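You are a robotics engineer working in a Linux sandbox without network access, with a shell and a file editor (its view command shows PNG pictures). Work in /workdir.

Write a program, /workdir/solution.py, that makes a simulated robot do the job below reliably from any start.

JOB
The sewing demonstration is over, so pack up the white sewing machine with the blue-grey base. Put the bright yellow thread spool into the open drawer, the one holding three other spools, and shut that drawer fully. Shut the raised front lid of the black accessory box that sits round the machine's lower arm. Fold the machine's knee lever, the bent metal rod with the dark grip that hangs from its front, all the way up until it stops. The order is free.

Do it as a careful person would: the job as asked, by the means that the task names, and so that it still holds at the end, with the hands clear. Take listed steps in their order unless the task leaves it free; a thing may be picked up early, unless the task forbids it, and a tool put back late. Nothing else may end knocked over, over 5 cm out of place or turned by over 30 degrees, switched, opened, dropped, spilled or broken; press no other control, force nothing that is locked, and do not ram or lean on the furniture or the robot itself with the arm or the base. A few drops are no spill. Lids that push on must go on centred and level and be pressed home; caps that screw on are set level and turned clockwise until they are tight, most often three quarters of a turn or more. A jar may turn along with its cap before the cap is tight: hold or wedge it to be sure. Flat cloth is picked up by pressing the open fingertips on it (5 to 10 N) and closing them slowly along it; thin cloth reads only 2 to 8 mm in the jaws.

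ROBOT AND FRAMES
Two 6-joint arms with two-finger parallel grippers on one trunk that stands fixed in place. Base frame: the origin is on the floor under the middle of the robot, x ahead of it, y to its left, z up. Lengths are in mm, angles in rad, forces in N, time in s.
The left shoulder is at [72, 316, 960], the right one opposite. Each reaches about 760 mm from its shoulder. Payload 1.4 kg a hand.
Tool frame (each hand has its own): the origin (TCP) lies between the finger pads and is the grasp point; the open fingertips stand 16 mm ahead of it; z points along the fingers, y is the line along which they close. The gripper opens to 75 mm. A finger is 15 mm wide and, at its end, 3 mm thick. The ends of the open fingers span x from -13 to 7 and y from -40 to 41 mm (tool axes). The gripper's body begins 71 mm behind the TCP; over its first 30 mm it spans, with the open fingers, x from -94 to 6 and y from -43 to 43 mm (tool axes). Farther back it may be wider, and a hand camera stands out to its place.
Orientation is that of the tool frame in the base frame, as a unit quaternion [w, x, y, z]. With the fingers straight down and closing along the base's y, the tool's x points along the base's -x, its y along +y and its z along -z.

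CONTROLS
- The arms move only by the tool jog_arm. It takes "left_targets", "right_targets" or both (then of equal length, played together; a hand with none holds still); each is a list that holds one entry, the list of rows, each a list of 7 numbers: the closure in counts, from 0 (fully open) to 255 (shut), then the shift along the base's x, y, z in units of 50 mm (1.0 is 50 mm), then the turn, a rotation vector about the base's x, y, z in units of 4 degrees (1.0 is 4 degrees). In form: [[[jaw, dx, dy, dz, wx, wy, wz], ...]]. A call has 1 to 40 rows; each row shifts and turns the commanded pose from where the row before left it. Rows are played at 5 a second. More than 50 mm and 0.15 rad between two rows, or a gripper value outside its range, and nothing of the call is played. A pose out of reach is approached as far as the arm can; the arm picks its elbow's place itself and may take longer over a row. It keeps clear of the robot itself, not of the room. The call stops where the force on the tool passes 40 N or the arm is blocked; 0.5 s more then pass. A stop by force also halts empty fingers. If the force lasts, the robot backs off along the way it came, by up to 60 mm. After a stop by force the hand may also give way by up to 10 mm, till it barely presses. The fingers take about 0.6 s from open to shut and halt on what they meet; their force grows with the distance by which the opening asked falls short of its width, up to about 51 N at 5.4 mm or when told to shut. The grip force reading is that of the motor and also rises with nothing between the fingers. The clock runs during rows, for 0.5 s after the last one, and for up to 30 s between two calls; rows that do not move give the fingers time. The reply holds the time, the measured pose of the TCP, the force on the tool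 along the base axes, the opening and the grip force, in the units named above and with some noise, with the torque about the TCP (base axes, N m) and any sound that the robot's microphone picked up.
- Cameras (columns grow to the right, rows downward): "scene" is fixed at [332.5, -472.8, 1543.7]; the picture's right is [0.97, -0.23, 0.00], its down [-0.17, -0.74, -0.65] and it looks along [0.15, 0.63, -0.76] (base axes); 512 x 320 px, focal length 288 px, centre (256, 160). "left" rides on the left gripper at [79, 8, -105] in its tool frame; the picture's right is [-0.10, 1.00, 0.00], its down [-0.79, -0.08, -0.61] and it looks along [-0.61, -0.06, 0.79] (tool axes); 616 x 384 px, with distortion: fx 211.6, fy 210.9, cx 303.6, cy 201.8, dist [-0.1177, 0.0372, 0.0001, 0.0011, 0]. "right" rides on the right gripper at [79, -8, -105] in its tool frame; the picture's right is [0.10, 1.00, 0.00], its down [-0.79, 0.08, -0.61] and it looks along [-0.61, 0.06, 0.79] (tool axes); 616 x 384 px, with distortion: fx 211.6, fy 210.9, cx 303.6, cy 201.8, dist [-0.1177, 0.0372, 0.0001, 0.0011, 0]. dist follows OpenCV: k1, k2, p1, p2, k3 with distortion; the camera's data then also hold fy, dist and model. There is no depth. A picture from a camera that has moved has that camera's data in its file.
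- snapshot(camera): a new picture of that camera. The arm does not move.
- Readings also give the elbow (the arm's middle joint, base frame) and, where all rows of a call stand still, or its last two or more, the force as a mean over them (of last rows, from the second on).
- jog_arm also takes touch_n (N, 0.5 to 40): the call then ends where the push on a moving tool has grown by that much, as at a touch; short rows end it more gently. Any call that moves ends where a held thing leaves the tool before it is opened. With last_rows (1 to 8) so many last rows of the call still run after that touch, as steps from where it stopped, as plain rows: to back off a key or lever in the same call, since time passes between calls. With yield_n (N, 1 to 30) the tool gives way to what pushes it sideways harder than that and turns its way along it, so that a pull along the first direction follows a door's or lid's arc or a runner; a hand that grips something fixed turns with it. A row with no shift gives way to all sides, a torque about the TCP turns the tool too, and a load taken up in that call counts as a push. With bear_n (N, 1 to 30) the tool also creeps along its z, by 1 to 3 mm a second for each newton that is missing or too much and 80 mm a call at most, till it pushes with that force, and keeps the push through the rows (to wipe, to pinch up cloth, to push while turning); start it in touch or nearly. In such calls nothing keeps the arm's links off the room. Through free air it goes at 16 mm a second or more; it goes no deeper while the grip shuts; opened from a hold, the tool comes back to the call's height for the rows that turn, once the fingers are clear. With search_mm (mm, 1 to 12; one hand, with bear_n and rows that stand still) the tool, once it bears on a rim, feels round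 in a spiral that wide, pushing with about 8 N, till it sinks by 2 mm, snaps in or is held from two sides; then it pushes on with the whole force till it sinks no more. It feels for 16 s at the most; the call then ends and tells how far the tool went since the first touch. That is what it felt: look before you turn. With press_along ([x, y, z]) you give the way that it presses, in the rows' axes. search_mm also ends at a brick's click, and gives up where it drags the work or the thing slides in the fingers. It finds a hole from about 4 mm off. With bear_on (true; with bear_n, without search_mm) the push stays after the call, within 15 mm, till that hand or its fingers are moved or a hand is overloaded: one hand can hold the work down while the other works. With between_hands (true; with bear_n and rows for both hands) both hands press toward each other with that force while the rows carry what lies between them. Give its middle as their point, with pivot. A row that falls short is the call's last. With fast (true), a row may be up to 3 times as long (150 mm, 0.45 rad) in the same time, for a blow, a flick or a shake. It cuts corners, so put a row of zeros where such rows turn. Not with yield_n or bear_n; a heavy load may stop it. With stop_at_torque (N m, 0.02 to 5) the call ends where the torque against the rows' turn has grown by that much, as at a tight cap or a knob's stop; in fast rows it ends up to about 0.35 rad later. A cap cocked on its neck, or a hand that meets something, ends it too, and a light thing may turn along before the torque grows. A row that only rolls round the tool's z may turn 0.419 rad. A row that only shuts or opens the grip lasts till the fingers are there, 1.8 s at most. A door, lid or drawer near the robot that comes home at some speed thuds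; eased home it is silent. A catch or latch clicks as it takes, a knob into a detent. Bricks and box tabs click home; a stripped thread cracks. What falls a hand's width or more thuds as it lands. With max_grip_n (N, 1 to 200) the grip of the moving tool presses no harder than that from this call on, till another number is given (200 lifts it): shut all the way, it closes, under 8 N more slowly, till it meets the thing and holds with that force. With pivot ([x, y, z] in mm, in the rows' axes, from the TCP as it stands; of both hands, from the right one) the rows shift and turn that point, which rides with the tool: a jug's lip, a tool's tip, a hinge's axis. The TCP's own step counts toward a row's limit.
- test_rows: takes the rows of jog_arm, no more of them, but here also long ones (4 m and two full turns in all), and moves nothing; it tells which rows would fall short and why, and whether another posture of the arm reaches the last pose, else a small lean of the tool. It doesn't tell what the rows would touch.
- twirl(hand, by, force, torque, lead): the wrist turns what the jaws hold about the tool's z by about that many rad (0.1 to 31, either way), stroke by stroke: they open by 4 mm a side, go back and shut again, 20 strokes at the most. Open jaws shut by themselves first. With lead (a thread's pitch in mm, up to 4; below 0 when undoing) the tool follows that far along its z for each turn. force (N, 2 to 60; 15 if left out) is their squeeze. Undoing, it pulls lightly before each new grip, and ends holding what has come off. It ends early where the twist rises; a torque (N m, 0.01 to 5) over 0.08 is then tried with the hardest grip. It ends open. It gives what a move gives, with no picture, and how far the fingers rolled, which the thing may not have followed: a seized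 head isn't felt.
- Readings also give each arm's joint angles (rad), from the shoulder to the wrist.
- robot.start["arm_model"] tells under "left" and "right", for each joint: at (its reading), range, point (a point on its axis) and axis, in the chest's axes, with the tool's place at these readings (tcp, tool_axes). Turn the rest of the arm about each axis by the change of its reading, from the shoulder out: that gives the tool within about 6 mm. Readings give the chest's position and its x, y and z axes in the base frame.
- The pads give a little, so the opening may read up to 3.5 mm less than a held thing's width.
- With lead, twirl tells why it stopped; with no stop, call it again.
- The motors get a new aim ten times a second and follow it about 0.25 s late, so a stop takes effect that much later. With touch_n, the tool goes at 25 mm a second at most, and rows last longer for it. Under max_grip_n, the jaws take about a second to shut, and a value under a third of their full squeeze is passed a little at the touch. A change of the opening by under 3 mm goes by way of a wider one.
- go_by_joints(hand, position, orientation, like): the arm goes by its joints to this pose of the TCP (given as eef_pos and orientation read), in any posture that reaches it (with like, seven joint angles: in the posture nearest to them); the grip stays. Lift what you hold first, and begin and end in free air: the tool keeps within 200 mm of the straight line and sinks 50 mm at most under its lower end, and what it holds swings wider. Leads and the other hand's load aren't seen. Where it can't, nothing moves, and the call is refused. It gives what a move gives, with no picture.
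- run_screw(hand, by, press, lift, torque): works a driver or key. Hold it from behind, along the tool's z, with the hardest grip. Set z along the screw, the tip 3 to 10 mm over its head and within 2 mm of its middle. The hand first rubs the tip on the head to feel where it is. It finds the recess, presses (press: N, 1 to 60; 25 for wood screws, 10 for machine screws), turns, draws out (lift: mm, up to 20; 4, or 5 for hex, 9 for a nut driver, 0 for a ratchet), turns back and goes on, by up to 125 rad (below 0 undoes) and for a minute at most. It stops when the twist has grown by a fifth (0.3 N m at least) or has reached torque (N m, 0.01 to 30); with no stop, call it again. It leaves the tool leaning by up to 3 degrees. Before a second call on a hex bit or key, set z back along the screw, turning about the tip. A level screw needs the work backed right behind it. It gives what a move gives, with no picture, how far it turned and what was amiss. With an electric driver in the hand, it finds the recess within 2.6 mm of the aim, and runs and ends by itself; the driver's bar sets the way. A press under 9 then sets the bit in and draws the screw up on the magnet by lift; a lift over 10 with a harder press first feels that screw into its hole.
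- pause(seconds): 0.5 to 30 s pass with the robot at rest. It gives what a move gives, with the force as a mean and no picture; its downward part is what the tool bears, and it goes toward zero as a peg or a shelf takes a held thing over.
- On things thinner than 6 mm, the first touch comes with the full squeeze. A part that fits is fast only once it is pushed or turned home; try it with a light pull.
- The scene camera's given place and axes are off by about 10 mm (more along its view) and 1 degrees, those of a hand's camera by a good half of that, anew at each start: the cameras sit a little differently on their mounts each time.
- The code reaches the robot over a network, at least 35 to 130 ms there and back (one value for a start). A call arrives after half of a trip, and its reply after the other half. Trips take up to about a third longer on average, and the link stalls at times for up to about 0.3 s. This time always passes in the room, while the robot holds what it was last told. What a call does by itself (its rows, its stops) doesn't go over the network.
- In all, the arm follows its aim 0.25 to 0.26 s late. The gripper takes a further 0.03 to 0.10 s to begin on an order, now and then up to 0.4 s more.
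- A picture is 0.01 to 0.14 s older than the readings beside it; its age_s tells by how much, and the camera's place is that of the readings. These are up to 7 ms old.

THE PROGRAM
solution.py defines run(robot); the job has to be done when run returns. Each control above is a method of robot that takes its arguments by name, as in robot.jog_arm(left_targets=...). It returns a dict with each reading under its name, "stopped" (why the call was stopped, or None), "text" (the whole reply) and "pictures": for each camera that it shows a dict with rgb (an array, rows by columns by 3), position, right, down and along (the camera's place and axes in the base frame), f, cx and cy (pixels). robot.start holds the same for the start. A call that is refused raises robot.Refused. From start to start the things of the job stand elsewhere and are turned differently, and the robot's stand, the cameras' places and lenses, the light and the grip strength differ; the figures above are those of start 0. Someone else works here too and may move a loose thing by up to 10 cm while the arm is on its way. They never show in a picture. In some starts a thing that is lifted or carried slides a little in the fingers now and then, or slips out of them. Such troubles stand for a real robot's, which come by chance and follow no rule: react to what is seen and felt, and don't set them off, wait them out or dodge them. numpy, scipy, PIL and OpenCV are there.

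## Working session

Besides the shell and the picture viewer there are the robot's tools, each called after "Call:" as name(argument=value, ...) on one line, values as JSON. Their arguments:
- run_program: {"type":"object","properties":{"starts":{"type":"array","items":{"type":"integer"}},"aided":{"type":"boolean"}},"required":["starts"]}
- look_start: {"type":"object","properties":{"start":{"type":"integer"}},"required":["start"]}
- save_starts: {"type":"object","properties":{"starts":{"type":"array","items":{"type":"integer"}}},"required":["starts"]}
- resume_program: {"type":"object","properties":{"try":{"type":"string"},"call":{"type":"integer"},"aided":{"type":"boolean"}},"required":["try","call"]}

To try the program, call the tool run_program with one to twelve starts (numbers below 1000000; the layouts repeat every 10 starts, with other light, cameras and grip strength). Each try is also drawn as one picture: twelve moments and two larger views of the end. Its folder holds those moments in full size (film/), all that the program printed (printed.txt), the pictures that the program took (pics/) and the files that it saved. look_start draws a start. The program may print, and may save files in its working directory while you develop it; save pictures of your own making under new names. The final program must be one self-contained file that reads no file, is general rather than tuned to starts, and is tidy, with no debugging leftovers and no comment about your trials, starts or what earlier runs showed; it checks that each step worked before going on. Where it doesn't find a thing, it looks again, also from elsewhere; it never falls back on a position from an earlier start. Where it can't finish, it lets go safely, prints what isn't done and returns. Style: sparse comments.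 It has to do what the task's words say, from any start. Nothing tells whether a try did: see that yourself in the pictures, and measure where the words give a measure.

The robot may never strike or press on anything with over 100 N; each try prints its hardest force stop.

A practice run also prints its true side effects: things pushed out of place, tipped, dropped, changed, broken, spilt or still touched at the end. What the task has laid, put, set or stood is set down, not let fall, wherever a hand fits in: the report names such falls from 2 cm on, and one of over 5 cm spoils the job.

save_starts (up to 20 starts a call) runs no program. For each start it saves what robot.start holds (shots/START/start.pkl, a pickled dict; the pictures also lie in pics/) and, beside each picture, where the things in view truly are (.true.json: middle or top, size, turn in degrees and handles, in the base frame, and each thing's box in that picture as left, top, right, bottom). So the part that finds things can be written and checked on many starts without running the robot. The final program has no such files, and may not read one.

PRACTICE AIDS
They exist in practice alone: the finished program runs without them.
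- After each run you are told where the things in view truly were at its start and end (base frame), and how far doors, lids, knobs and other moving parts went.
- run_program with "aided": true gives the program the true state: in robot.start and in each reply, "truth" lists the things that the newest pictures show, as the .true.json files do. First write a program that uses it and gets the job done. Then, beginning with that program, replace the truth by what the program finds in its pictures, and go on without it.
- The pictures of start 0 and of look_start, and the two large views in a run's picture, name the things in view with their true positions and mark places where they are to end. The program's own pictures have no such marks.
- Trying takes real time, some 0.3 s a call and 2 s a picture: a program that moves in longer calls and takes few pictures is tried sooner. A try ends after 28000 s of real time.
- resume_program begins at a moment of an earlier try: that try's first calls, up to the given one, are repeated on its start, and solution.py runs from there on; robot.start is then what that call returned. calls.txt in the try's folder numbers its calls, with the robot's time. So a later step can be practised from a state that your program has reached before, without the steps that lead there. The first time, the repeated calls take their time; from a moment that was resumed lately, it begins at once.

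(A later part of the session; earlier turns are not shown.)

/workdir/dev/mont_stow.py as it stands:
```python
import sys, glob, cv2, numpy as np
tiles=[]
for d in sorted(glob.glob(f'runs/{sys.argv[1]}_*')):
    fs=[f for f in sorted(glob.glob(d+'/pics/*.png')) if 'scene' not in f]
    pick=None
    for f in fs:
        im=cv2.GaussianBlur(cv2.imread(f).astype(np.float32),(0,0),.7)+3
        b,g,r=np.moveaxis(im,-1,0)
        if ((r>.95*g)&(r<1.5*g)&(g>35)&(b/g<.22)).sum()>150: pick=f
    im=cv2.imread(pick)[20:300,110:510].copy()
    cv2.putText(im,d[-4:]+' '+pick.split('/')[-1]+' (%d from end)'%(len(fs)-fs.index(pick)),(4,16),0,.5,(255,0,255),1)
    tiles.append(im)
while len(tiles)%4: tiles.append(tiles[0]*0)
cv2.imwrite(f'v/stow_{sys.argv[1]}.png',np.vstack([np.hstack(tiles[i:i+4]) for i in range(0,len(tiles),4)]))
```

View /workdir/v/stow_021.png

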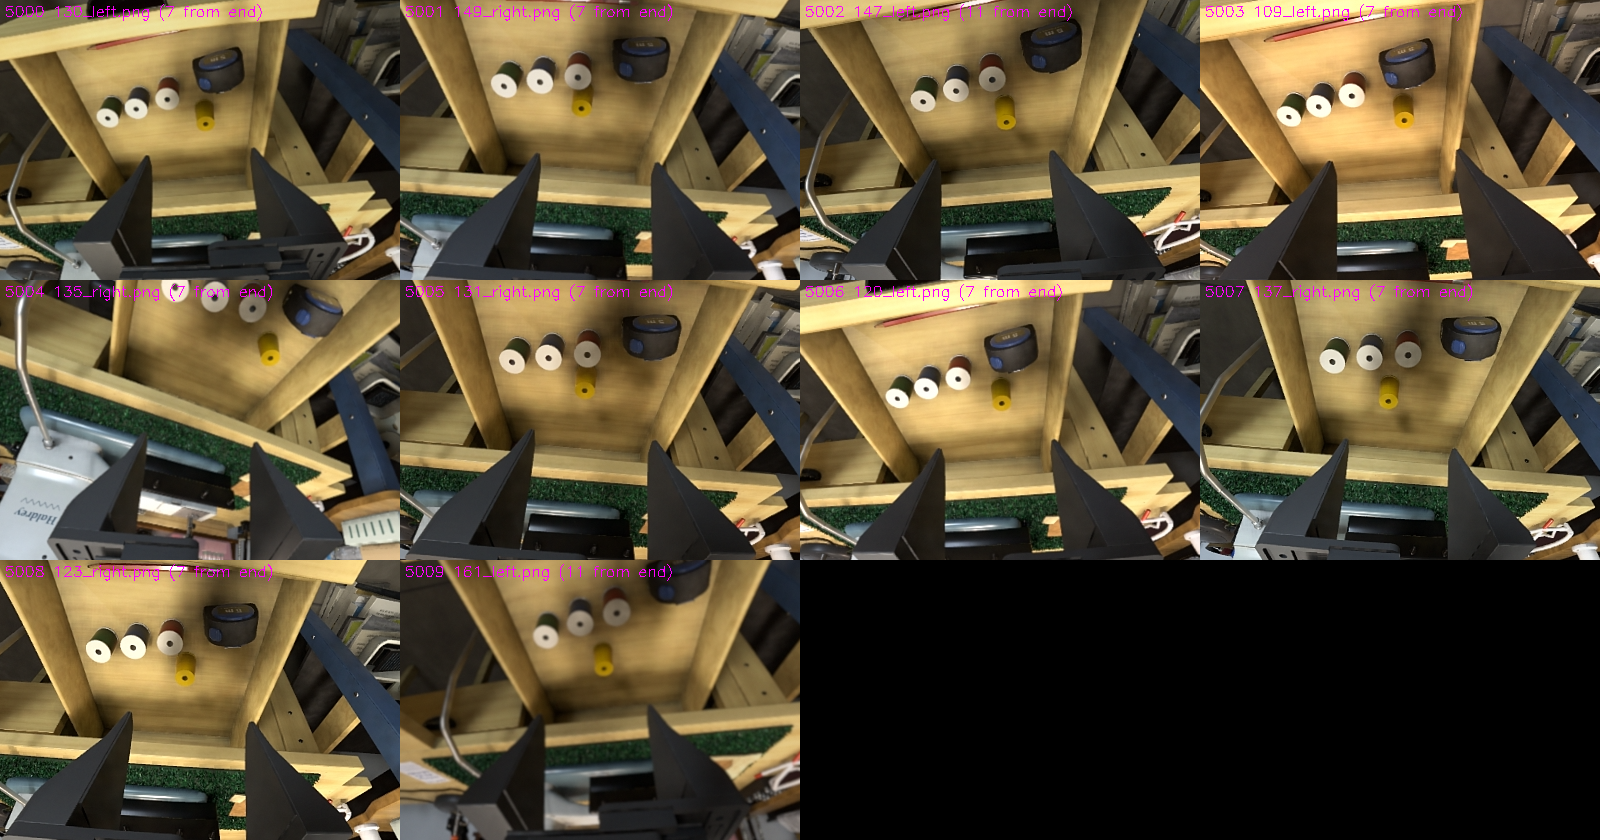

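Call:
run_program(starts=[61230,72341,83452,94563,15674,26785,37896,48907,59018,60129], aided=false)

```text
start 61230: the program ran to its end; ended at 358 s after 186 calls; force stops 0; side effects: none; picture: runs/022_start61230/film.png
truly, at the start (base frame, mm): thread spool middle [436.0, 347.0, 833.0], turned 179.0 degrees; notions drawer top [523.0, 213.0, 634.0], turned -45.0 degrees; notions drawer middle [520.0, 210.0, 665.0], slid to 150.0 (shut 0.0, open 270.0); accessory box front lid middle [548.0, 268.0, 875.0], turned to 100.0 degrees (shut 0.0, open 100.0); folding knee lever arm middle [688.0, 91.0, 851.0], turned to -0.0 degrees (shut 0.0, open 80.0); blind stitch box lid middle [162.0, 664.0, 917.0], turned -45.0 degrees; blind stitch box middle [162.0, 664.0, 912.0], turned -45.0 degrees; buttonhole kit box lid middle [138.0, 685.0, 864.0], turned -45.0 degrees; buttonhole kit box middle [138.0, 685.0, 859.0], turned -45.0 degrees; lamp holder middle [317.0, 659.0, 850.0], turned -45.0 degrees; safety glasses middle [389.0, 565.0, 818.0], turned -142.0 degrees; needle bar middle [284.0, 796.0, 942.0], slid to 0.1 (shut -2.0, open 27.0); wrench socket middle [452.0, 616.0, 824.0], turned -45.0 degrees; leather offcut middle [481.0, 431.0, 812.0], turned -45.0 degrees; wrench socket middle [464.0, 628.0, 824.0], turned -45.0 degrees; socket holder middle [467.0, 660.0, 812.0], turned -45.0 degrees
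truly, at the end (base frame, mm): notions drawer middle [626.0, 316.0, 665.0], slid to -0.0 (shut 0.0, open 270.0); accessory box front lid middle [567.0, 287.0, 863.0], turned to -0.0 degrees (shut 0.0, open 100.0); folding knee lever arm middle [712.0, 116.0, 893.0], turned to 80.0 degrees (shut 0.0, open 80.0); thread take-up lever middle [546.0, 331.0, 1061.0], slid to 0.1 (shut -2.0, open 30.0); thread tension dial middle [550.0, 384.0, 1045.0], turned to 90.0 degrees (shut 0.0, open 180.0); clamp lamp shade middle [439.0, 486.0, 1264.0], turned to 0.0 degrees (shut -30.0, open 30.0); needle bar middle [582.0, 353.0, 953.0], slid to 0.1 (shut -2.0, open 28.0); leather offcut middle [481.0, 431.0, 812.0], turned -45.0 degrees; leather patch middle [483.0, 430.0, 809.0], turned -45.0 degrees; presser foot middle [589.0, 362.0, 918.0], slid to -0.0 (shut 0.0, open 12.0); safety glasses middle [389.0, 565.0, 818.0], turned -142.0 degrees; blind stitch box lid middle [162.0, 664.0, 917.0], turned -45.0 degrees; bobbin cover lid middle [617.0, 317.0, 889.0], turned to -0.0 degrees (shut 0.0, open 110.0); stitch width slider middle [646.0, 209.0, 1033.0], slid to 0.0 (shut 0.0, open 62.0); blind stitch box middle [162.0, 664.0, 912.0], turned -45.0 degrees; lamp holder middle [317.0, 659.0, 850.0], turned -45.0 degrees
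truly, parts that move: notions drawer slides from 0 (shut) to 270 (open) mm: 150 at the start, -0 to 263.9 on the way, -0 at the end; accessory box front lid turns from 0 (shut) to 100 (open) degrees: 100 at the start, -0 to 100 on the way, -0 at the end; folding knee lever arm turns from 0 (shut) to 80 (open) degrees: -0 at the start, -0 to 80 on the way, 80 at the end; needle bar slides from -2 (shut) to 27 (open) mm: 0.1 at the start, 0.1 to 0.1 on the way, 0.1 at the end; thread tension dial turns from 0 (shut) to 180 (open) degrees: 90 at the start, 90 to 90 on the way, 90 at the end; clamp lamp shade turns from -30 (shut) to 30 (open) degrees: 0 at the start, 0 to 0 on the way, 0 at the end; needle bar slides from -2 (shut) to 28 (open) mm: 0.1 at the start, 0.1 to 0.1 on the way, 0.1 at the end; presser foot slides from 0 (shut) to 12 (open) mm: -0 at the start, -0 to -0 on the way, -0 at the end

start 72341: the program ran to its end; ended at 369 s after 174 calls; force stops 0; side effects: none; picture: runs/022_start72341/film.png
truly, at the start (base frame, mm): thread spool middle [743.0, 10.0, 833.0], turned 0.0 degrees; notions drawer middle [716.0, -219.0, 665.0], slid to 150.0 (shut 0.0, open 270.0); accessory box front lid middle [777.0, -199.0, 875.0], turned to 100.0 degrees (shut 0.0, open 100.0); folding knee lever arm middle [751.0, -422.0, 851.0], turned to -0.0 degrees (shut 0.0, open 80.0); knee lever middle [606.0, -422.0, 657.0], turned to -0.0 degrees (shut 0.0, open 12.0); blind stitch box middle [784.0, 355.0, 912.0], turned -90.0 degrees; button thread spool middle [710.0, -262.0, 656.0], turned -90.0 degrees; blind stitch box lid middle [784.0, 355.0, 917.0], turned -90.0 degrees; tape measure middle [670.0, -130.0, 667.0], turned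 -80.0 degrees; button thread spool middle [700.0, -210.0, 656.0], turned -90.0 degrees; buttonhole kit box lid middle [782.0, 387.0, 864.0], turned -90.0 degrees; buttonhole kit box middle [782.0, 387.0, 859.0], turned -90.0 degrees; button thread spool middle [720.0, -314.0, 656.0], turned -90.0 degrees; stitch width slider middle [804.0, -309.0, 1033.0], slid to 0.0 (shut 0.0, open 62.0)
truly, at the end (base frame, mm): thread spool middle [899.0, -204.0, 659.0], turned 10.0 degrees; notions drawer middle [866.0, -219.0, 665.0], slid to -0.0 (shut 0.0, open 270.0); accessory box front lid middle [805.0, -198.0, 863.0], turned to -0.0 degrees (shut 0.0, open 100.0); folding knee lever arm middle [787.0, -421.0, 893.0], turned to 80.0 degrees (shut 0.0, open 80.0); knee lever middle [571.0, -421.0, 1001.0], turned to -0.0 degrees (shut 0.0, open 12.0)
truly, parts that move: notions drawer slides from 0 (shut) to 270 (open) mm: 150 at the start, -0 to 246.3 on the way, -0 at the end; accessory box front lid turns from 0 (shut) to 100 (open) degrees: 100 at the start, -0 to 100 on the way, -0 at the end; folding knee lever arm turns from 0 (shut) to 80 (open) degrees: -0 at the start, -0 to 80 on the way, 80 at the end; knee lever turns from 0 (shut) to 12 (open) degrees: -0 at the start, -0 to -0 on the way, -0 at the end; stitch width slider slides from 0 (shut) to 62 (open) mm: 0 at the start, 0 to 0 on the way, 0 at the end; stitch length lever turns from 0 (shut) to 56 (open) degrees: 0 at the start, 0 to 0.1 on the way, 0.1 at the end; hand wheel turns from 0 (shut) to 360 (open) degrees: 0 at the start, 0 to 0 on the way, 0 at the end; clutch knob turns from 0 (shut) to 60 (open) degrees: 0 at the start, 0 to 0 on the way, 0 at the end

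start 83452: the program ran to its end; ended at 413 s after 201 calls; force stops 0; side effects: none; picture: runs/022_start83452/film.png
truly, at the start (base frame, mm): thread spool middle [699.0, 173.0, 833.0], turned 154.0 degrees; notions drawer top [670.0, 31.0, 634.0], turned -90.0 degrees; notions drawer middle [666.0, 31.0, 665.0], slid to 150.0 (shut 0.0, open 270.0); accessory box front lid middle [727.0, 51.0, 875.0], turned to 100.0 degrees (shut 0.0, open 100.0); folding knee lever arm middle [701.0, -172.0, 851.0], turned to -0.0 degrees (shut 0.0, open 80.0); knee lever middle [556.0, -172.0, 657.0], turned to -0.0 degrees (shut 0.0, open 12.0); leather strap middle [580.0, -565.0, 801.0], turned -86.0 degrees; repair ticket middle [734.0, -385.0, 801.0], its own corners [[682.0, -353.0, 800.0], [687.0, -423.0, 800.0], [787.0, -416.0, 800.0], [782.0, -346.0, 800.0]], 100% lying open; tape measure middle [620.0, 120.0, 667.0], turned -80.0 degrees; leather strap middle [575.0, -625.0, 801.0], turned -95.0 degrees; leather offcut middle [795.0, 215.0, 812.0], turned -90.0 degrees; pencil middle [570.0, 20.0, 638.0], turned -87.0 degrees; leather patch middle [796.0, 213.0, 809.0], turned -90.0 degrees; full bobbin middle [710.0, -578.0, 809.0], turned -90.0 degrees; button thread spool middle [670.0, -64.0, 656.0], turned -90.0 degrees; leather tab middle [560.0, -685.0, 801.0], turned -83.0 degrees
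truly, at the end (base frame, mm): notions drawer middle [816.0, 31.0, 665.0], slid to -0.0 (shut 0.0, open 270.0); accessory box front lid middle [753.0, 52.0, 863.0], turned to -0.0 degrees (shut 0.0, open 100.0); folding knee lever arm middle [734.0, -172.0, 893.0], turned to 80.0 degrees (shut 0.0, open 80.0); knee lever middle [517.0, -171.0, 1001.0], turned to -0.0 degrees (shut 0.0, open 12.0)
truly, parts that move: notions drawer slides from 0 (shut) to 270 (open) mm: 150 at the start, -0 to 253.1 on the way, -0 at the end; accessory box front lid turns from 0 (shut) to 100 (open) degrees: 100 at the start, -0 to 100 on the way, -0 at the end; folding knee lever arm turns from 0 (shut) to 80 (open) degrees: -0 at the start, -0 to 80 on the way, 80 at the end; knee lever turns from 0 (shut) to 12 (open) degrees: -0 at the start, -0 to -0 on the way, -0 at the end; clutch knob turns from 0 (shut) to 60 (open) degrees: 0 at the start, 0 to 0 on the way, 0 at the end; hand wheel turns from 0 (shut) to 360 (open) degrees: 0 at the start, 0 to 0 on the way, 0 at the end; stitch length lever turns from 0 (shut) to 56 (open) degrees: 0 at the start, 0 to 0.1 on the way, 0.1 at the end; stitch width slider slides from 0 (shut) to 62 (open) mm: 0 at the start, 0 to 0 on the way, 0 at the end

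start 94563: the program ran to its end; ended at 403 s after 191 calls; force stops 0; side effects: none; picture: runs/022_start94563/film.png
truly, at the start (base frame, mm): thread spool middle [489.0, 297.0, 833.0], turned -54.0 degrees; notions drawer top [593.0, 142.0, 634.0], turned -45.0 degrees; notions drawer middle [590.0, 139.0, 665.0], slid to 150.0 (shut 0.0, open 270.0); accessory box front lid middle [619.0, 197.0, 875.0], turned to 100.0 degrees (shut 0.0, open 100.0); folding knee lever arm middle [758.0, 20.0, 851.0], turned to -0.0 degrees (shut 0.0, open 80.0); blind stitch box lid middle [233.0, 593.0, 917.0], turned -45.0 degrees; buttonhole kit box lid middle [209.0, 614.0, 864.0], turned -45.0 degrees; lamp holder middle [387.0, 588.0, 850.0], turned -45.0 degrees; needle bar middle [355.0, 725.0, 942.0], slid to 0.1 (shut -2.0, open 27.0); safety glasses middle [460.0, 494.0, 818.0], turned -142.0 degrees; wrench socket middle [495.0, 574.0, 824.0], turned -45.0 degrees; divided tub middle [74.0, 781.0, 872.0], turned -45.0 degrees; wrench socket middle [509.0, 560.0, 824.0], turned -45.0 degrees; wrench socket middle [506.0, 586.0, 824.0], turned -45.0 degrees; sealed foot pack middle [441.0, 750.0, 891.0], turned -45.0 degrees; hemmer foot middle [259.0, 827.0, 875.0], turned -45.0 degrees
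truly, at the end (base frame, mm): notions drawer middle [696.0, 245.0, 665.0], slid to -0.0 (shut 0.0, open 270.0); accessory box front lid middle [639.0, 217.0, 863.0], turned to -0.0 degrees (shut 0.0, open 100.0); folding knee lever arm middle [784.0, 46.0, 893.0], turned to 80.0 degrees (shut 0.0, open 80.0); blind stitch box lid middle [233.0, 593.0, 917.0], turned -45.0 degrees; buttonhole kit box lid middle [209.0, 614.0, 864.0], turned -45.0 degrees; lamp holder middle [387.0, 588.0, 850.0], turned -45.0 degrees; clamp lamp shade middle [510.0, 415.0, 1264.0], turned to 0.0 degrees (shut -30.0, open 30.0); safety glasses middle [460.0, 494.0, 818.0], turned -142.0 degrees; leather offcut middle [552.0, 361.0, 812.0], turned -45.0 degrees; thread tension dial middle [622.0, 315.0, 1045.0], turned to 90.0 degrees (shut 0.0, open 180.0); thread take-up lever middle [618.0, 262.0, 1061.0], slid to 0.1 (shut -2.0, open 30.0); leather patch middle [555.0, 360.0, 809.0], turned -45.0 degrees; socket holder middle [538.0, 589.0, 812.0], turned -45.0 degrees; sealed foot pack middle [441.0, 750.0, 891.0], turned -45.0 degrees; needle bar middle [653.0, 283.0, 953.0], slid to 0.1 (shut -2.0, open 28.0); open polythene bag middle [461.0, 768.0, 890.0]
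truly, parts that move: notions drawer slides from 0 (shut) to 270 (open) mm: 150 at the start, -0 to 262.3 on the way, -0 at the end; accessory box front lid turns from 0 (shut) to 100 (open) degrees: 100 at the start, -0 to 100 on the way, -0 at the end; folding knee lever arm turns from 0 (shut) to 80 (open) degrees: -0 at the start, -0 to 80 on the way, 80 at the end; needle bar slides from -2 (shut) to 27 (open) mm: 0.1 at the start, 0.1 to 0.1 on the way, 0.1 at the end; clamp lamp shade turns from -30 (shut) to 30 (open) degrees: 0 at the start, 0 to 0 on the way, 0 at the end; thread tension dial turns from 0 (shut) to 180 (open) degrees: 90 at the start, 90 to 90 on the way, 90 at the end; stitch width slider slides from 0 (shut) to 62 (open) mm: 0 at the start, 0 to 0 on the way, 0 at the end; presser foot slides from 0 (shut) to 12 (open) mm: -0 at the start, -0 to -0 on the way, -0 at the end

start 15674: the program ran to its end; ended at 430 s after 207 calls; force stops 0; side effects: none; picture: runs/022_start15674/film.png
truly, at the start (base frame, mm): thread spool middle [556.0, 130.0, 833.0], turned 55.0 degrees; notions drawer middle [590.0, 68.0, 665.0], slid to 150.0 (shut 0.0, open 270.0); accessory box front lid middle [619.0, 126.0, 875.0], turned to 100.0 degrees (shut 0.0, open 100.0); folding knee lever arm middle [758.0, -51.0, 851.0], turned to -0.0 degrees (shut 0.0, open 80.0); safety glasses middle [460.0, 423.0, 818.0], turned -142.0 degrees; leather offcut middle [552.0, 290.0, 812.0], turned -45.0 degrees; lamp holder middle [387.0, 518.0, 850.0], turned -45.0 degrees; blind stitch box lid middle [233.0, 523.0, 917.0], turned -45.0 degrees; leather patch middle [554.0, 289.0, 809.0], turned -45.0 degrees; buttonhole kit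 box lid middle [209.0, 544.0, 864.0], turned -45.0 degrees; buttonhole kit box middle [209.0, 544.0, 859.0], turned -45.0 degrees; socket holder middle [538.0, 518.0, 812.0], turned -45.0 degrees; tape measure middle [495.0, 99.0, 667.0], turned -35.0 degrees; needle bar middle [652.0, 211.0, 953.0], slid to 0.1 (shut -2.0, open 28.0); presser foot middle [659.0, 219.0, 918.0], slid to -0.0 (shut 0.0, open 12.0); knee lever middle [656.0, -153.0, 657.0], turned to -0.0 degrees (shut 0.0, open 12.0)
truly, at the end (base frame, mm): notions drawer middle [696.0, 175.0, 665.0], slid to -0.0 (shut 0.0, open 270.0); accessory box front lid middle [640.0, 143.0, 863.0], turned to -0.0 degrees (shut 0.0, open 100.0); folding knee lever arm middle [783.0, -25.0, 893.0], turned to 80.0 degrees (shut 0.0, open 80.0); blind stitch box lid middle [233.0, 523.0, 917.0], turned -45.0 degrees; blind stitch box middle [233.0, 523.0, 912.0], turned -45.0 degrees; buttonhole kit box lid middle [209.0, 544.0, 864.0], turned -45.0 degrees; buttonhole kit box middle [209.0, 544.0, 859.0], turned -45.0 degrees; lamp holder middle [387.0, 518.0, 850.0], turned -45.0 degrees; safety glasses middle [460.0, 423.0, 818.0], turned -142.0 degrees; sealed foot pack middle [441.0, 679.0, 891.0], turned -45.0 degrees; divided tub middle [74.0, 711.0, 872.0], turned -45.0 degrees; clamp lamp shade middle [510.0, 344.0, 1264.0], turned to 0.0 degrees (shut -30.0, open 30.0); small parts bag middle [276.0, 774.0, 880.0]; open polythene bag middle [461.0, 697.0, 890.0]; wrench socket middle [523.0, 475.0, 824.0], turned -45.0 degrees; wrench socket middle [521.0, 501.0, 824.0], turned -45.0 degrees
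truly, parts that move: notions drawer slides from 0 (shut) to 270 (open) mm: 150 at the start, -0 to 260.1 on the way, -0 at the end; accessory box front lid turns from 0 (shut) to 100 (open) degrees: 100 at the start, -0 to 100 on the way, -0 at the end; folding knee lever arm turns from 0 (shut) to 80 (open) degrees: -0 at the start, -0 to 80 on the way, 80 at the end; needle bar slides from -2 (shut) to 28 (open) mm: 0.1 at the start, 0.1 to 0.1 on the way, 0.1 at the end; presser foot slides from 0 (shut) to 12 (open) mm: -0 at the start, -0 to -0 on the way, -0 at the end; knee lever turns from 0 (shut) to 12 (open) degrees: -0 at the start, -0 to -0 on the way, -0 at the end; clamp lamp shade turns from -30 (shut) to 30 (open) degrees: 0 at the start, 0 to 0 on the way, 0 at the end; stitch width slider slides from 0 (shut) to 62 (open) mm: 0 at the start, 0 to 0 on the way, 0 at the end

start 26785: the program ran to its end; ended at 453 s after 213 calls; force stops 0; side effects: none; picture: runs/022_start26785/film.png
truly, at the start (base frame, mm): thread spool middle [753.0, 12.0, 833.0], turned -90.0 degrees; notions drawer top [720.0, -219.0, 634.0], turned -90.0 degrees; notions drawer middle [716.0, -219.0, 665.0], slid to 150.0 (shut 0.0, open 270.0); accessory box front lid middle [777.0, -199.0, 875.0], turned to 100.0 degrees (shut 0.0, open 100.0); folding knee lever arm middle [751.0, -422.0, 851.0], turned to -0.0 degrees (shut 0.0, open 80.0); knee lever middle [606.0, -422.0, 657.0], turned to -0.0 degrees (shut 0.0, open 12.0); pencil middle [620.0, -230.0, 638.0], turned -87.0 degrees; button thread spool middle [710.0, -262.0, 656.0], turned -90.0 degrees; tape measure middle [670.0, -130.0, 667.0], turned -80.0 degrees; button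 thread spool middle [700.0, -210.0, 656.0], turned -90.0 degrees; blind stitch box middle [784.0, 355.0, 912.0], turned -90.0 degrees; blind stitch box lid middle [784.0, 355.0, 917.0], turned -90.0 degrees; buttonhole kit box lid middle [782.0, 387.0, 864.0], turned -90.0 degrees; button thread spool middle [720.0, -314.0, 656.0], turned -90.0 degrees; buttonhole kit box middle [782.0, 387.0, 859.0], turned -90.0 degrees
truly, at the end (base frame, mm): thread spool middle [900.0, -187.0, 659.0], turned -59.0 degrees; notions drawer top [870.0, -219.0, 634.0], turned -90.0 degrees; notions drawer middle [866.0, -219.0, 665.0], slid to -0.0 (shut 0.0, open 270.0); accessory box front lid middle [804.0, -198.0, 863.0], turned to -0.0 degrees (shut 0.0, open 100.0); folding knee lever arm middle [787.0, -422.0, 893.0], turned to 80.0 degrees (shut 0.0, open 80.0); knee lever middle [570.0, -422.0, 1001.0], turned to -0.0 degrees (shut 0.0, open 12.0)
truly, parts that move: notions drawer slides from 0 (shut) to 270 (open) mm: 150 at the start, -0 to 246.4 on the way, -0 at the end; accessory box front lid turns from 0 (shut) to 100 (open) degrees: 100 at the start, -0 to 100 on the way, -0 at the end; folding knee lever arm turns from 0 (shut) to 80 (open) degrees: -0 at the start, -0 to 80 on the way, 80 at the end; knee lever turns from 0 (shut) to 12 (open) degrees: -0 at the start, -0 to -0 on the way, -0 at the end; hand wheel turns from 0 (shut) to 360 (open) degrees: 0 at the start, 0 to 0 on the way, 0 at the end; bobbin cover lid turns from 0 (shut) to 110 (open) degrees: -0 at the start, -0 to -0 on the way, -0 at the end; needle bar slides from -2 (shut) to 28 (open) mm: 0.1 at the start, 0.1 to 0.1 on the way, 0.1 at the end; presser foot slides from 0 (shut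) to 12 (open) mm: -0 at the start, -0 to -0 on the way, -0 at the end

start 37896: the program ran to its end; ended at 396 s after 204 calls; force stops 0; side effects: none; picture: runs/022_start37896/film.png
truly, at the start (base frame, mm): thread spool middle [489.0, 347.0, 833.0], turned -178.0 degrees; notions drawer top [593.0, 213.0, 634.0], turned -45.0 degrees; notions drawer middle [590.0, 210.0, 665.0], slid to 150.0 (shut 0.0, open 270.0); accessory box front lid middle [619.0, 268.0, 875.0], turned to 100.0 degrees (shut 0.0, open 100.0); folding knee lever arm middle [758.0, 91.0, 851.0], turned to -0.0 degrees (shut 0.0, open 80.0); blind stitch box middle [233.0, 664.0, 912.0], turned -45.0 degrees; blind stitch box lid middle [233.0, 664.0, 917.0], turned -45.0 degrees; buttonhole kit box lid middle [209.0, 685.0, 864.0], turned -45.0 degrees; lamp holder middle [387.0, 659.0, 850.0], turned -45.0 degrees; safety glasses middle [460.0, 565.0, 818.0], turned -142.0 degrees; leather offcut middle [552.0, 431.0, 812.0], turned -45.0 degrees; leather patch middle [554.0, 430.0, 809.0], turned -45.0 degrees; divided tub middle [74.0, 852.0, 872.0], turned -45.0 degrees; socket holder middle [538.0, 660.0, 812.0], turned -45.0 degrees; sealed foot pack middle [441.0, 820.0, 891.0], turned -45.0 degrees; small parts bag middle [276.0, 916.0, 880.0]
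truly, at the end (base frame, mm): notions drawer middle [696.0, 316.0, 665.0], slid to -0.0 (shut 0.0, open 270.0); accessory box front lid middle [638.0, 288.0, 863.0], turned to -0.0 degrees (shut 0.0, open 100.0); folding knee lever arm middle [782.0, 116.0, 893.0], turned to 80.0 degrees (shut 0.0, open 80.0); blind stitch box lid middle [233.0, 664.0, 917.0], turned -45.0 degrees; clamp lamp shade middle [510.0, 486.0, 1264.0], turned to 0.0 degrees (shut -30.0, open 30.0); buttonhole kit box lid middle [209.0, 685.0, 864.0], turned -45.0 degrees; safety glasses middle [460.0, 565.0, 818.0], turned -142.0 degrees; thread tension dial middle [621.0, 385.0, 1045.0], turned to 90.0 degrees (shut 0.0, open 180.0); thread take-up lever middle [616.0, 332.0, 1061.0], slid to 0.1 (shut -2.0, open 30.0); lamp holder middle [387.0, 659.0, 850.0], turned -45.0 degrees; leather offcut middle [552.0, 432.0, 812.0], turned -45.0 degrees; leather patch middle [554.0, 431.0, 809.0], turned -45.0 degrees; needle bar middle [652.0, 353.0, 953.0], slid to 0.1 (shut -2.0, open 28.0); presser foot middle [660.0, 362.0, 918.0], slid to -0.0 (shut 0.0, open 12.0)
truly, parts that move: notions drawer slides from 0 (shut) to 270 (open) mm: 150 at the start, -0 to 262.8 on the way, -0 at the end; accessory box front lid turns from 0 (shut) to 100 (open) degrees: 100 at the start, -0 to 100 on the way, -0 at the end; folding knee lever arm turns from 0 (shut) to 80 (open) degrees: -0 at the start, -0 to 80 on the way, 80 at the end; clamp lamp shade turns from -30 (shut) to 30 (open) degrees: 0 at the start, 0 to 0 on the way, 0 at the end; needle bar slides from -2 (shut) to 28 (open) mm: 0.1 at the start, 0.1 to 0.1 on the way, 0.1 at the end; presser foot slides from 0 (shut) to 12 (open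) mm: -0 at the start, -0 to -0 on the way, -0 at the end; stitch width slider slides from 0 (shut) to 62 (open) mm: 0 at the start, 0 to 0 on the way, 0 at the end; bobbin cover lid turns from 0 (shut) to 110 (open) degrees: -0 at the start, -0 to -0 on the way, -0 at the end

start 48907: the program ran to its end; ended at 352 s after 163 calls; force stops 0; side effects: none; picture: runs/022_start48907/film.png
truly, at the start (base frame, mm): thread spool middle [743.0, -17.0, 833.0], turned 107.0 degrees; notions drawer top [720.0, -219.0, 634.0], turned -90.0 degrees; notions drawer middle [716.0, -219.0, 665.0], slid to 150.0 (shut 0.0, open 270.0); accessory box front lid middle [777.0, -199.0, 875.0], turned to 100.0 degrees (shut 0.0, open 100.0); folding knee lever arm middle [751.0, -422.0, 851.0], turned to -0.0 degrees (shut 0.0, open 80.0); knee lever middle [606.0, -422.0, 657.0], turned to -0.0 degrees (shut 0.0, open 12.0); tape measure middle [670.0, -130.0, 667.0], turned -80.0 degrees; button thread spool middle [710.0, -262.0, 656.0], turned -90.0 degrees; button thread spool middle [700.0, -210.0, 656.0], turned -90.0 degrees; blind stitch box middle [784.0, 355.0, 912.0], turned -90.0 degrees; blind stitch box lid middle [784.0, 355.0, 917.0], turned -90.0 degrees; buttonhole kit box lid middle [782.0, 387.0, 864.0], turned -90.0 degrees; button thread spool middle [720.0, -314.0, 656.0], turned -90.0 degrees; buttonhole kit box middle [782.0, 387.0, 859.0], turned -90.0 degrees; stitch width slider middle [804.0, -309.0, 1033.0], slid to 0.0 (shut 0.0, open 62.0)
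truly, at the end (base frame, mm): thread spool middle [903.0, -193.0, 659.0], turned 128.0 degrees; notions drawer middle [866.0, -219.0, 665.0], slid to -0.0 (shut 0.0, open 270.0); accessory box front lid middle [804.0, -198.0, 863.0], turned to -0.0 degrees (shut 0.0, open 100.0); folding knee lever arm middle [787.0, -422.0, 893.0], turned to 80.0 degrees (shut 0.0, open 80.0); knee lever middle [571.0, -422.0, 1001.0], turned to -0.0 degrees (shut 0.0, open 12.0)
truly, parts that move: notions drawer slides from 0 (shut) to 270 (open) mm: 150 at the start, -0 to 246.8 on the way, -0 at the end; accessory box front lid turns from 0 (shut) to 100 (open) degrees: 100 at the start, -0 to 100 on the way, -0 at the end; folding knee lever arm turns from 0 (shut) to 80 (open) degrees: -0 at the start, -0 to 80 on the way, 80 at the end; knee lever turns from 0 (shut) to 12 (open) degrees: -0 at the start, -0 to -0 on the way, -0 at the end; stitch width slider slides from 0 (shut) to 62 (open) mm: 0 at the start, 0 to 0 on the way, 0 at the end; stitch length lever turns from 0 (shut) to 56 (open) degrees: 0 at the start, 0 to 0.1 on the way, 0.1 at the end; bobbin cover lid turns from 0 (shut) to 110 (open) degrees: -0 at the start, -0 to -0 on the way, -0 at the end; hand wheel turns from 0 (shut) to 360 (open) degrees: 0 at the start, 0 to 0 on the way, 0 at the end

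start 59018: the program ran to its end; ended at 382 s after 188 calls; force stops 0; side effects: none; picture: runs/022_start59018/film.png
truly, at the start (base frame, mm): thread spool middle [743.0, -54.0, 833.0], turned -17.0 degrees; notions drawer top [720.0, -219.0, 634.0], turned -90.0 degrees; notions drawer middle [716.0, -219.0, 665.0], slid to 150.0 (shut 0.0, open 270.0); accessory box front lid middle [777.0, -199.0, 875.0], turned to 100.0 degrees (shut 0.0, open 100.0); folding knee lever arm middle [751.0, -422.0, 851.0], turned to -0.0 degrees (shut 0.0, open 80.0); knee lever middle [606.0, -422.0, 657.0], turned to -0.0 degrees (shut 0.0, open 12.0); button thread spool middle [710.0, -262.0, 656.0], turned -90.0 degrees; blind stitch box middle [784.0, 355.0, 912.0], turned -90.0 degrees; button thread spool middle [700.0, -210.0, 656.0], turned -90.0 degrees; tape measure middle [670.0, -130.0, 667.0], turned -80.0 degrees; blind stitch box lid middle [784.0, 355.0, 917.0], turned -90.0 degrees; buttonhole kit box lid middle [782.0, 387.0, 864.0], turned -90.0 degrees; buttonhole kit box middle [782.0, 387.0, 859.0], turned -90.0 degrees; button thread spool middle [720.0, -314.0, 656.0], turned -90.0 degrees
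truly, at the end (base frame, mm): thread spool middle [923.0, -214.0, 659.0], turned -39.0 degrees; notions drawer top [870.0, -219.0, 634.0], turned -90.0 degrees; notions drawer middle [866.0, -219.0, 665.0], slid to -0.0 (shut 0.0, open 270.0); accessory box front lid middle [804.0, -198.0, 863.0], turned to -0.0 degrees (shut 0.0, open 100.0); folding knee lever arm middle [787.0, -422.0, 893.0], turned to 80.0 degrees (shut 0.0, open 80.0); knee lever middle [570.0, -422.0, 1001.0], turned to -0.0 degrees (shut 0.0, open 12.0)
truly, parts that move: notions drawer slides from 0 (shut) to 270 (open) mm: 150 at the start, -0 to 250.9 on the way, -0 at the end; accessory box front lid turns from 0 (shut) to 100 (open) degrees: 100 at the start, -0 to 100 on the way, -0 at the end; folding knee lever arm turns from 0 (shut) to 80 (open) degrees: -0 at the start, -0 to 80 on the way, 80 at the end; knee lever turns from 0 (shut) to 12 (open) degrees: -0 at the start, -0 to -0 on the way, -0 at the end; hand wheel turns from 0 (shut) to 360 (open) degrees: 0 at the start, 0 to 0 on the way, 0 at the end; bobbin cover lid turns from 0 (shut) to 110 (open) degrees: -0 at the start, -0 to -0 on the way, -0 at the end; thread tension dial turns from 0 (shut) to 180 (open) degrees: 90 at the start, 90 to 90 on the way, 90 at the end; presser foot slides from 0 (shut) to 12 (open) mm: -0 at the start, -0 to -0 on the way, -0 at the end

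start 60129: the program ran to its end; ended at 436 s after 206 calls; force stops 0; side effects: none; picture: runs/022_start60129/film.png
truly, at the start (base frame, mm): thread spool middle [689.0, 122.0, 833.0], turned -103.0 degrees; notions drawer middle [666.0, 31.0, 665.0], slid to 150.0 (shut 0.0, open 270.0); accessory box front lid middle [727.0, 51.0, 875.0], turned to 100.0 degrees (shut 0.0, open 100.0); folding knee lever arm middle [701.0, -172.0, 851.0], turned to -0.0 degrees (shut 0.0, open 80.0); knee lever middle [556.0, -172.0, 657.0], turned to -0.0 degrees (shut 0.0, open 12.0); leather strap middle [580.0, -565.0, 801.0], turned -86.0 degrees; repair ticket middle [734.0, -385.0, 801.0], its own corners [[682.0, -353.0, 800.0], [687.0, -423.0, 800.0], [787.0, -416.0, 800.0], [782.0, -346.0, 800.0]], 100% lying open; tape measure middle [620.0, 120.0, 667.0], turned -80.0 degrees; leather strap middle [575.0, -625.0, 801.0], turned -95.0 degrees; leather offcut middle [795.0, 215.0, 812.0], turned -90.0 degrees; pencil middle [570.0, 20.0, 638.0], turned -87.0 degrees; leather patch middle [796.0, 213.0, 809.0], turned -90.0 degrees; full bobbin middle [754.0, 91.0, 835.0], turned -90.0 degrees; full bobbin middle [710.0, -578.0, 809.0], turned -90.0 degrees; leather tab middle [560.0, -685.0, 801.0], turned -83.0 degrees; button thread spool middle [670.0, -64.0, 656.0], turned -90.0 degrees
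truly, at the end (base frame, mm): notions drawer middle [816.0, 31.0, 665.0], slid to -0.0 (shut 0.0, open 270.0); accessory box front lid middle [753.0, 52.0, 863.0], turned to -0.0 degrees (shut 0.0, open 100.0); folding knee lever arm middle [735.0, -172.0, 893.0], turned to 80.0 degrees (shut 0.0, open 80.0); knee lever middle [518.0, -171.0, 1001.0], turned to -0.0 degrees (shut 0.0, open 12.0); leather strap middle [580.0, -565.0, 801.0], turned -86.0 degrees
truly, parts that move: notions drawer slides from 0 (shut) to 270 (open) mm: 150 at the start, -0 to 256.1 on the way, -0 at the end; accessory box front lid turns from 0 (shut) to 100 (open) degrees: 100 at the start, -0 to 100 on the way, -0 at the end; folding knee lever arm turns from 0 (shut) to 80 (open) degrees: -0 at the start, -0 to 80 on the way, 80 at the end; knee lever turns from 0 (shut) to 12 (open) degrees: -0 at the start, -0 to -0 on the way, -0 at the end; clutch knob turns from 0 (shut) to 60 (open) degrees: 0 at the start, 0 to 0 on the way, 0 at the end; hand wheel turns from 0 (shut) to 360 (open) degrees: 0 at the start, 0 to 0 on the way, 0 at the end; stitch length lever turns from 0 (shut) to 56 (open) degrees: 0 at the start, 0 to 0.1 on the way, 0.1 at the end; stitch width slider slides from 0 (shut) to 62 (open) mm: 0 at the start, 0 to 0 on the way, 0 at the end
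```

```bash
cd /workdir; cmp solution.py dev/final_021.py && cmp solution.py runs/022_start60129/solution.py && echo same; for d in runs/021_* runs/022_*; do echo "$d: printed $(wc -c < $d/printed.txt) bytes; pics $(ls $d/pics/*.png | wc -l): $(ls $d/pics/*.png | sed 's/.*_\(.\)[a-z]*.png/\1/' | tr -d '\n')"; cat $d/printed.txt; done; python3 dev/mont_stow.py 022
```

```text
same
runs/021_start5000: printed 0 bytes; pics 23: lrsslllllllllllllllllll
runs/021_start5001: printed 0 bytes; pics 23: lrssrrrrrrrrrrrrrrrrrrr
runs/021_start5002: printed 0 bytes; pics 28: lrssllllllllllllllllllrrrrrr
runs/021_start5003: printed 0 bytes; pics 23: lrsslllllllllllllllllll
runs/021_start5004: printed 0 bytes; pics 27: lrsslllllllllllllrrrrrrllrr
runs/021_start5005: printed 0 bytes; pics 23: lrssrrrrrrrrrrrrrrrrrrr
runs/021_start5006: printed 0 bytes; pics 23: lrsslllllllllllllllllll
runs/021_start5007: printed 0 bytes; pics 23: lrssrrrrrrrrrrrrrrrrrrr
runs/021_start5008: printed 0 bytes; pics 23: lrssrrrrrrrrrrrrrrrrrrr
runs/021_start5009: printed 0 bytes; pics 29: lrsslllllllllllllllllllrrrrrr
runs/022_start15674: printed 0 bytes; pics 28: lrssllllllllllllllrrrrrrllrr
runs/022_start26785: printed 0 bytes; pics 30: lrssrrrrrrrrrrrrrrrrrrrrrrrrrr
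runs/022_start37896: printed 0 bytes; pics 23: lrsslllllllllllllllllll
runs/022_start48907: printed 0 bytes; pics 23: lrssrrrrrrrrrrrrrrrrrrr
runs/022_start59018: printed 0 bytes; pics 23: lrssrrrrrrrrrrrrrrrrrrr
runs/022_start60129: printed 0 bytes; pics 27: lrsslllllllllllllllllrrrrrr
runs/022_start61230: printed 0 bytes; pics 23: lrsslllllllllllllllllll
runs/022_start72341: printed 0 bytes; pics 23: lrssrrrrrrrrrrrrrrrrrrr
runs/022_start83452: printed 0 bytes; pics 27: lrsslllllllllllllllllrrrrrr
runs/022_start94563: printed 0 bytes; pics 23: lrsslllllllllllllllllll
```

View /workdir/v/stow_022.png

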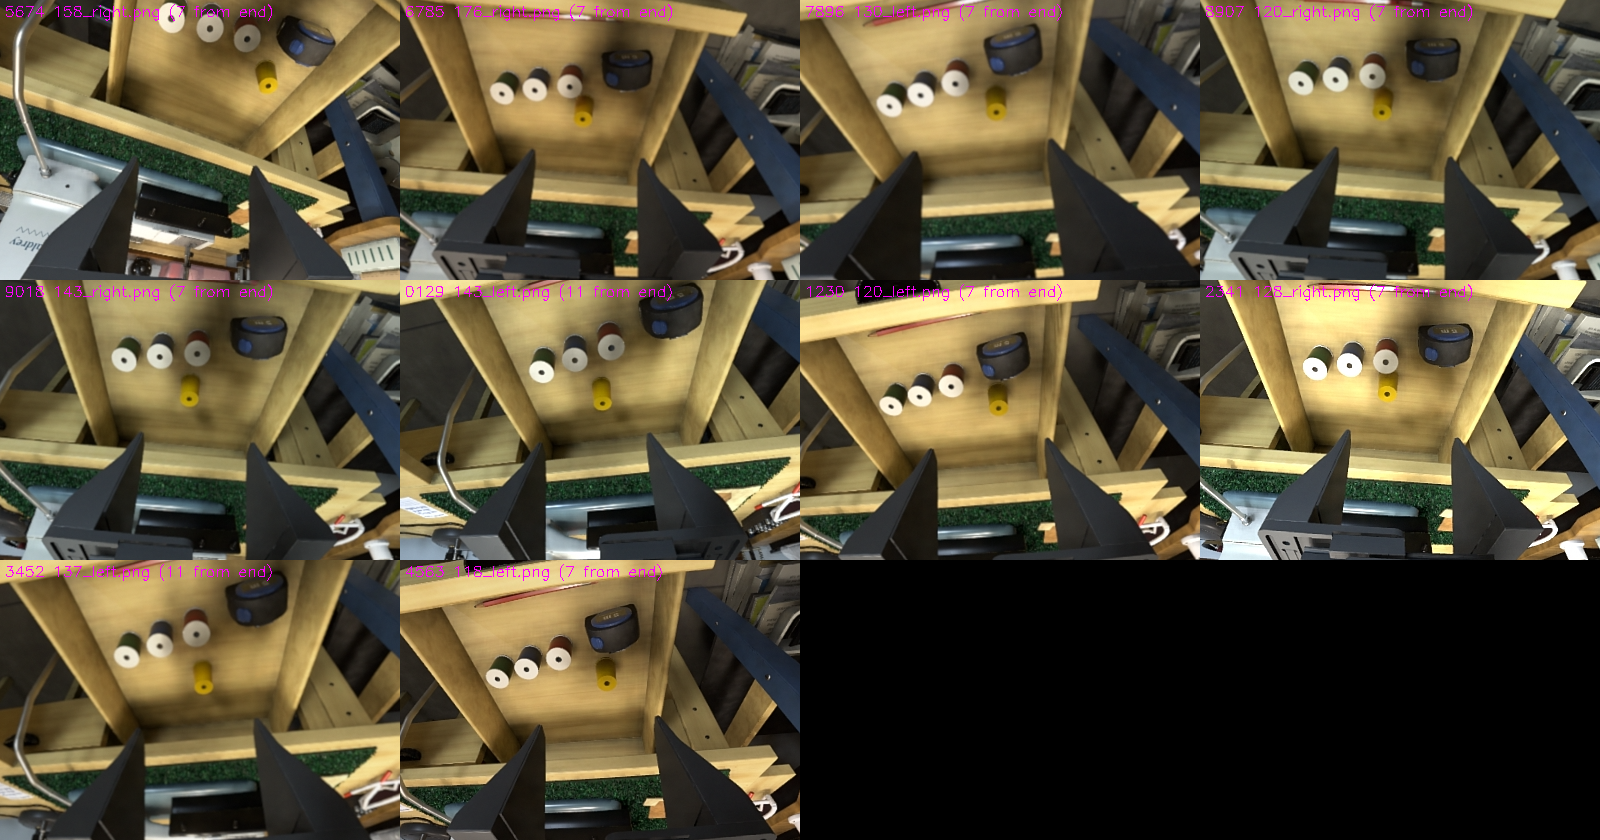

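View /workdir/runs/022_start26785/film.png

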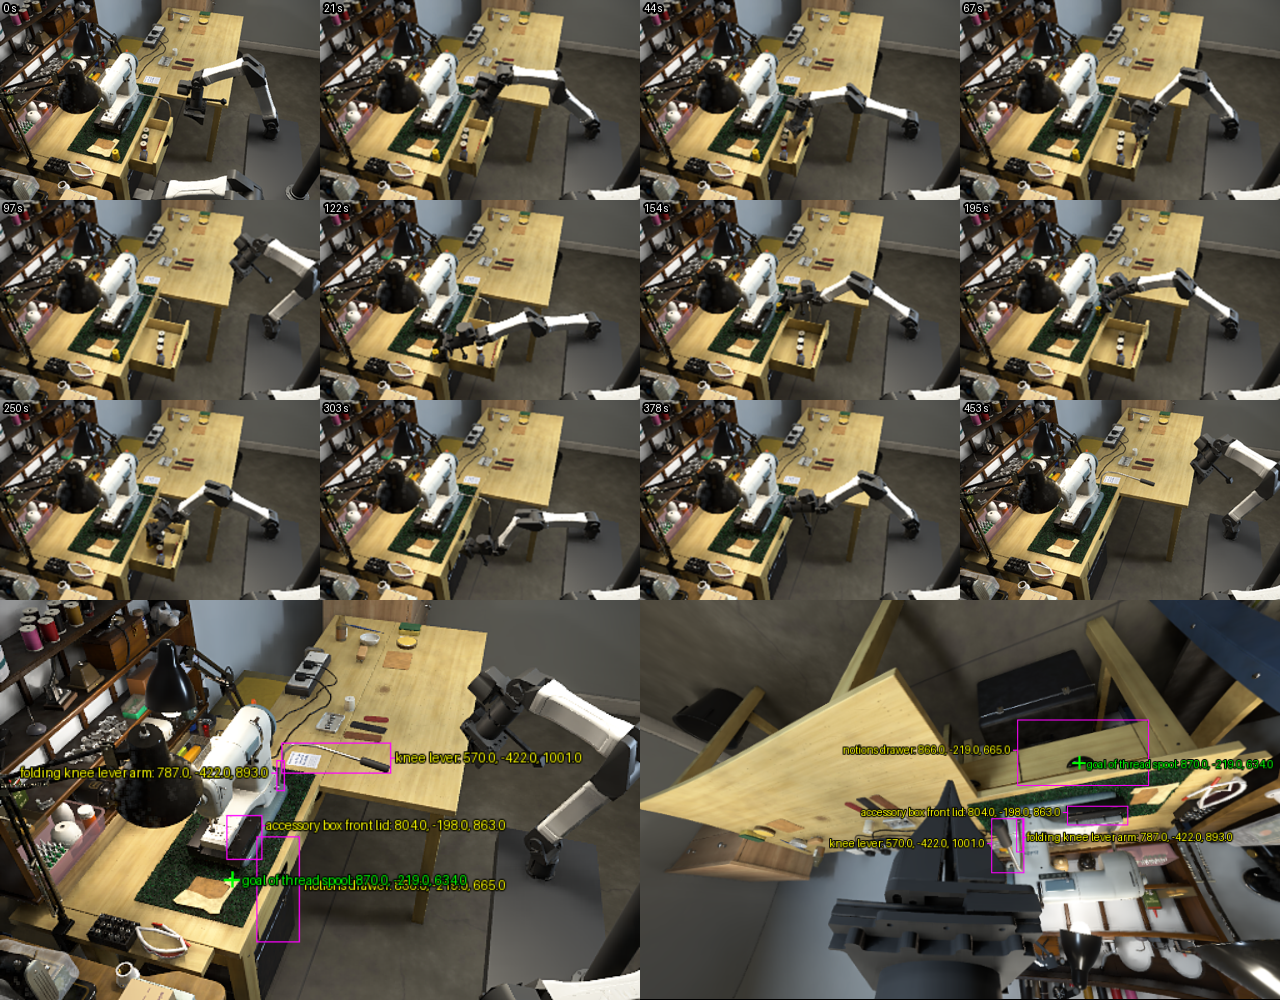

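```bash
cd /workdir; cat > dev/mont_extra.py <<'E'
import glob, cv2, numpy as np
rows=[]
for d in ['021_start5002','021_start5009','022_start15674','022_start26785']:
    fs=[f for f in sorted(glob.glob(f'runs/{d}/pics/*.png'))][10:19]
    tiles=[]
    for f in fs:
        im=cv2.resize(cv2.imread(f)[50:290,185:425],(220,220))
        cv2.putText(im,d[9:]+' '+f.split('/')[-1][:5],(4,16),0,.5,(255,0,255),1)
        tiles.append(im)
    rows.append(np.hstack(tiles))
cv2.imwrite('v/extra.png',np.vstack(rows))
E
python3 dev/mont_extra.py
```

```text
(no output)
```

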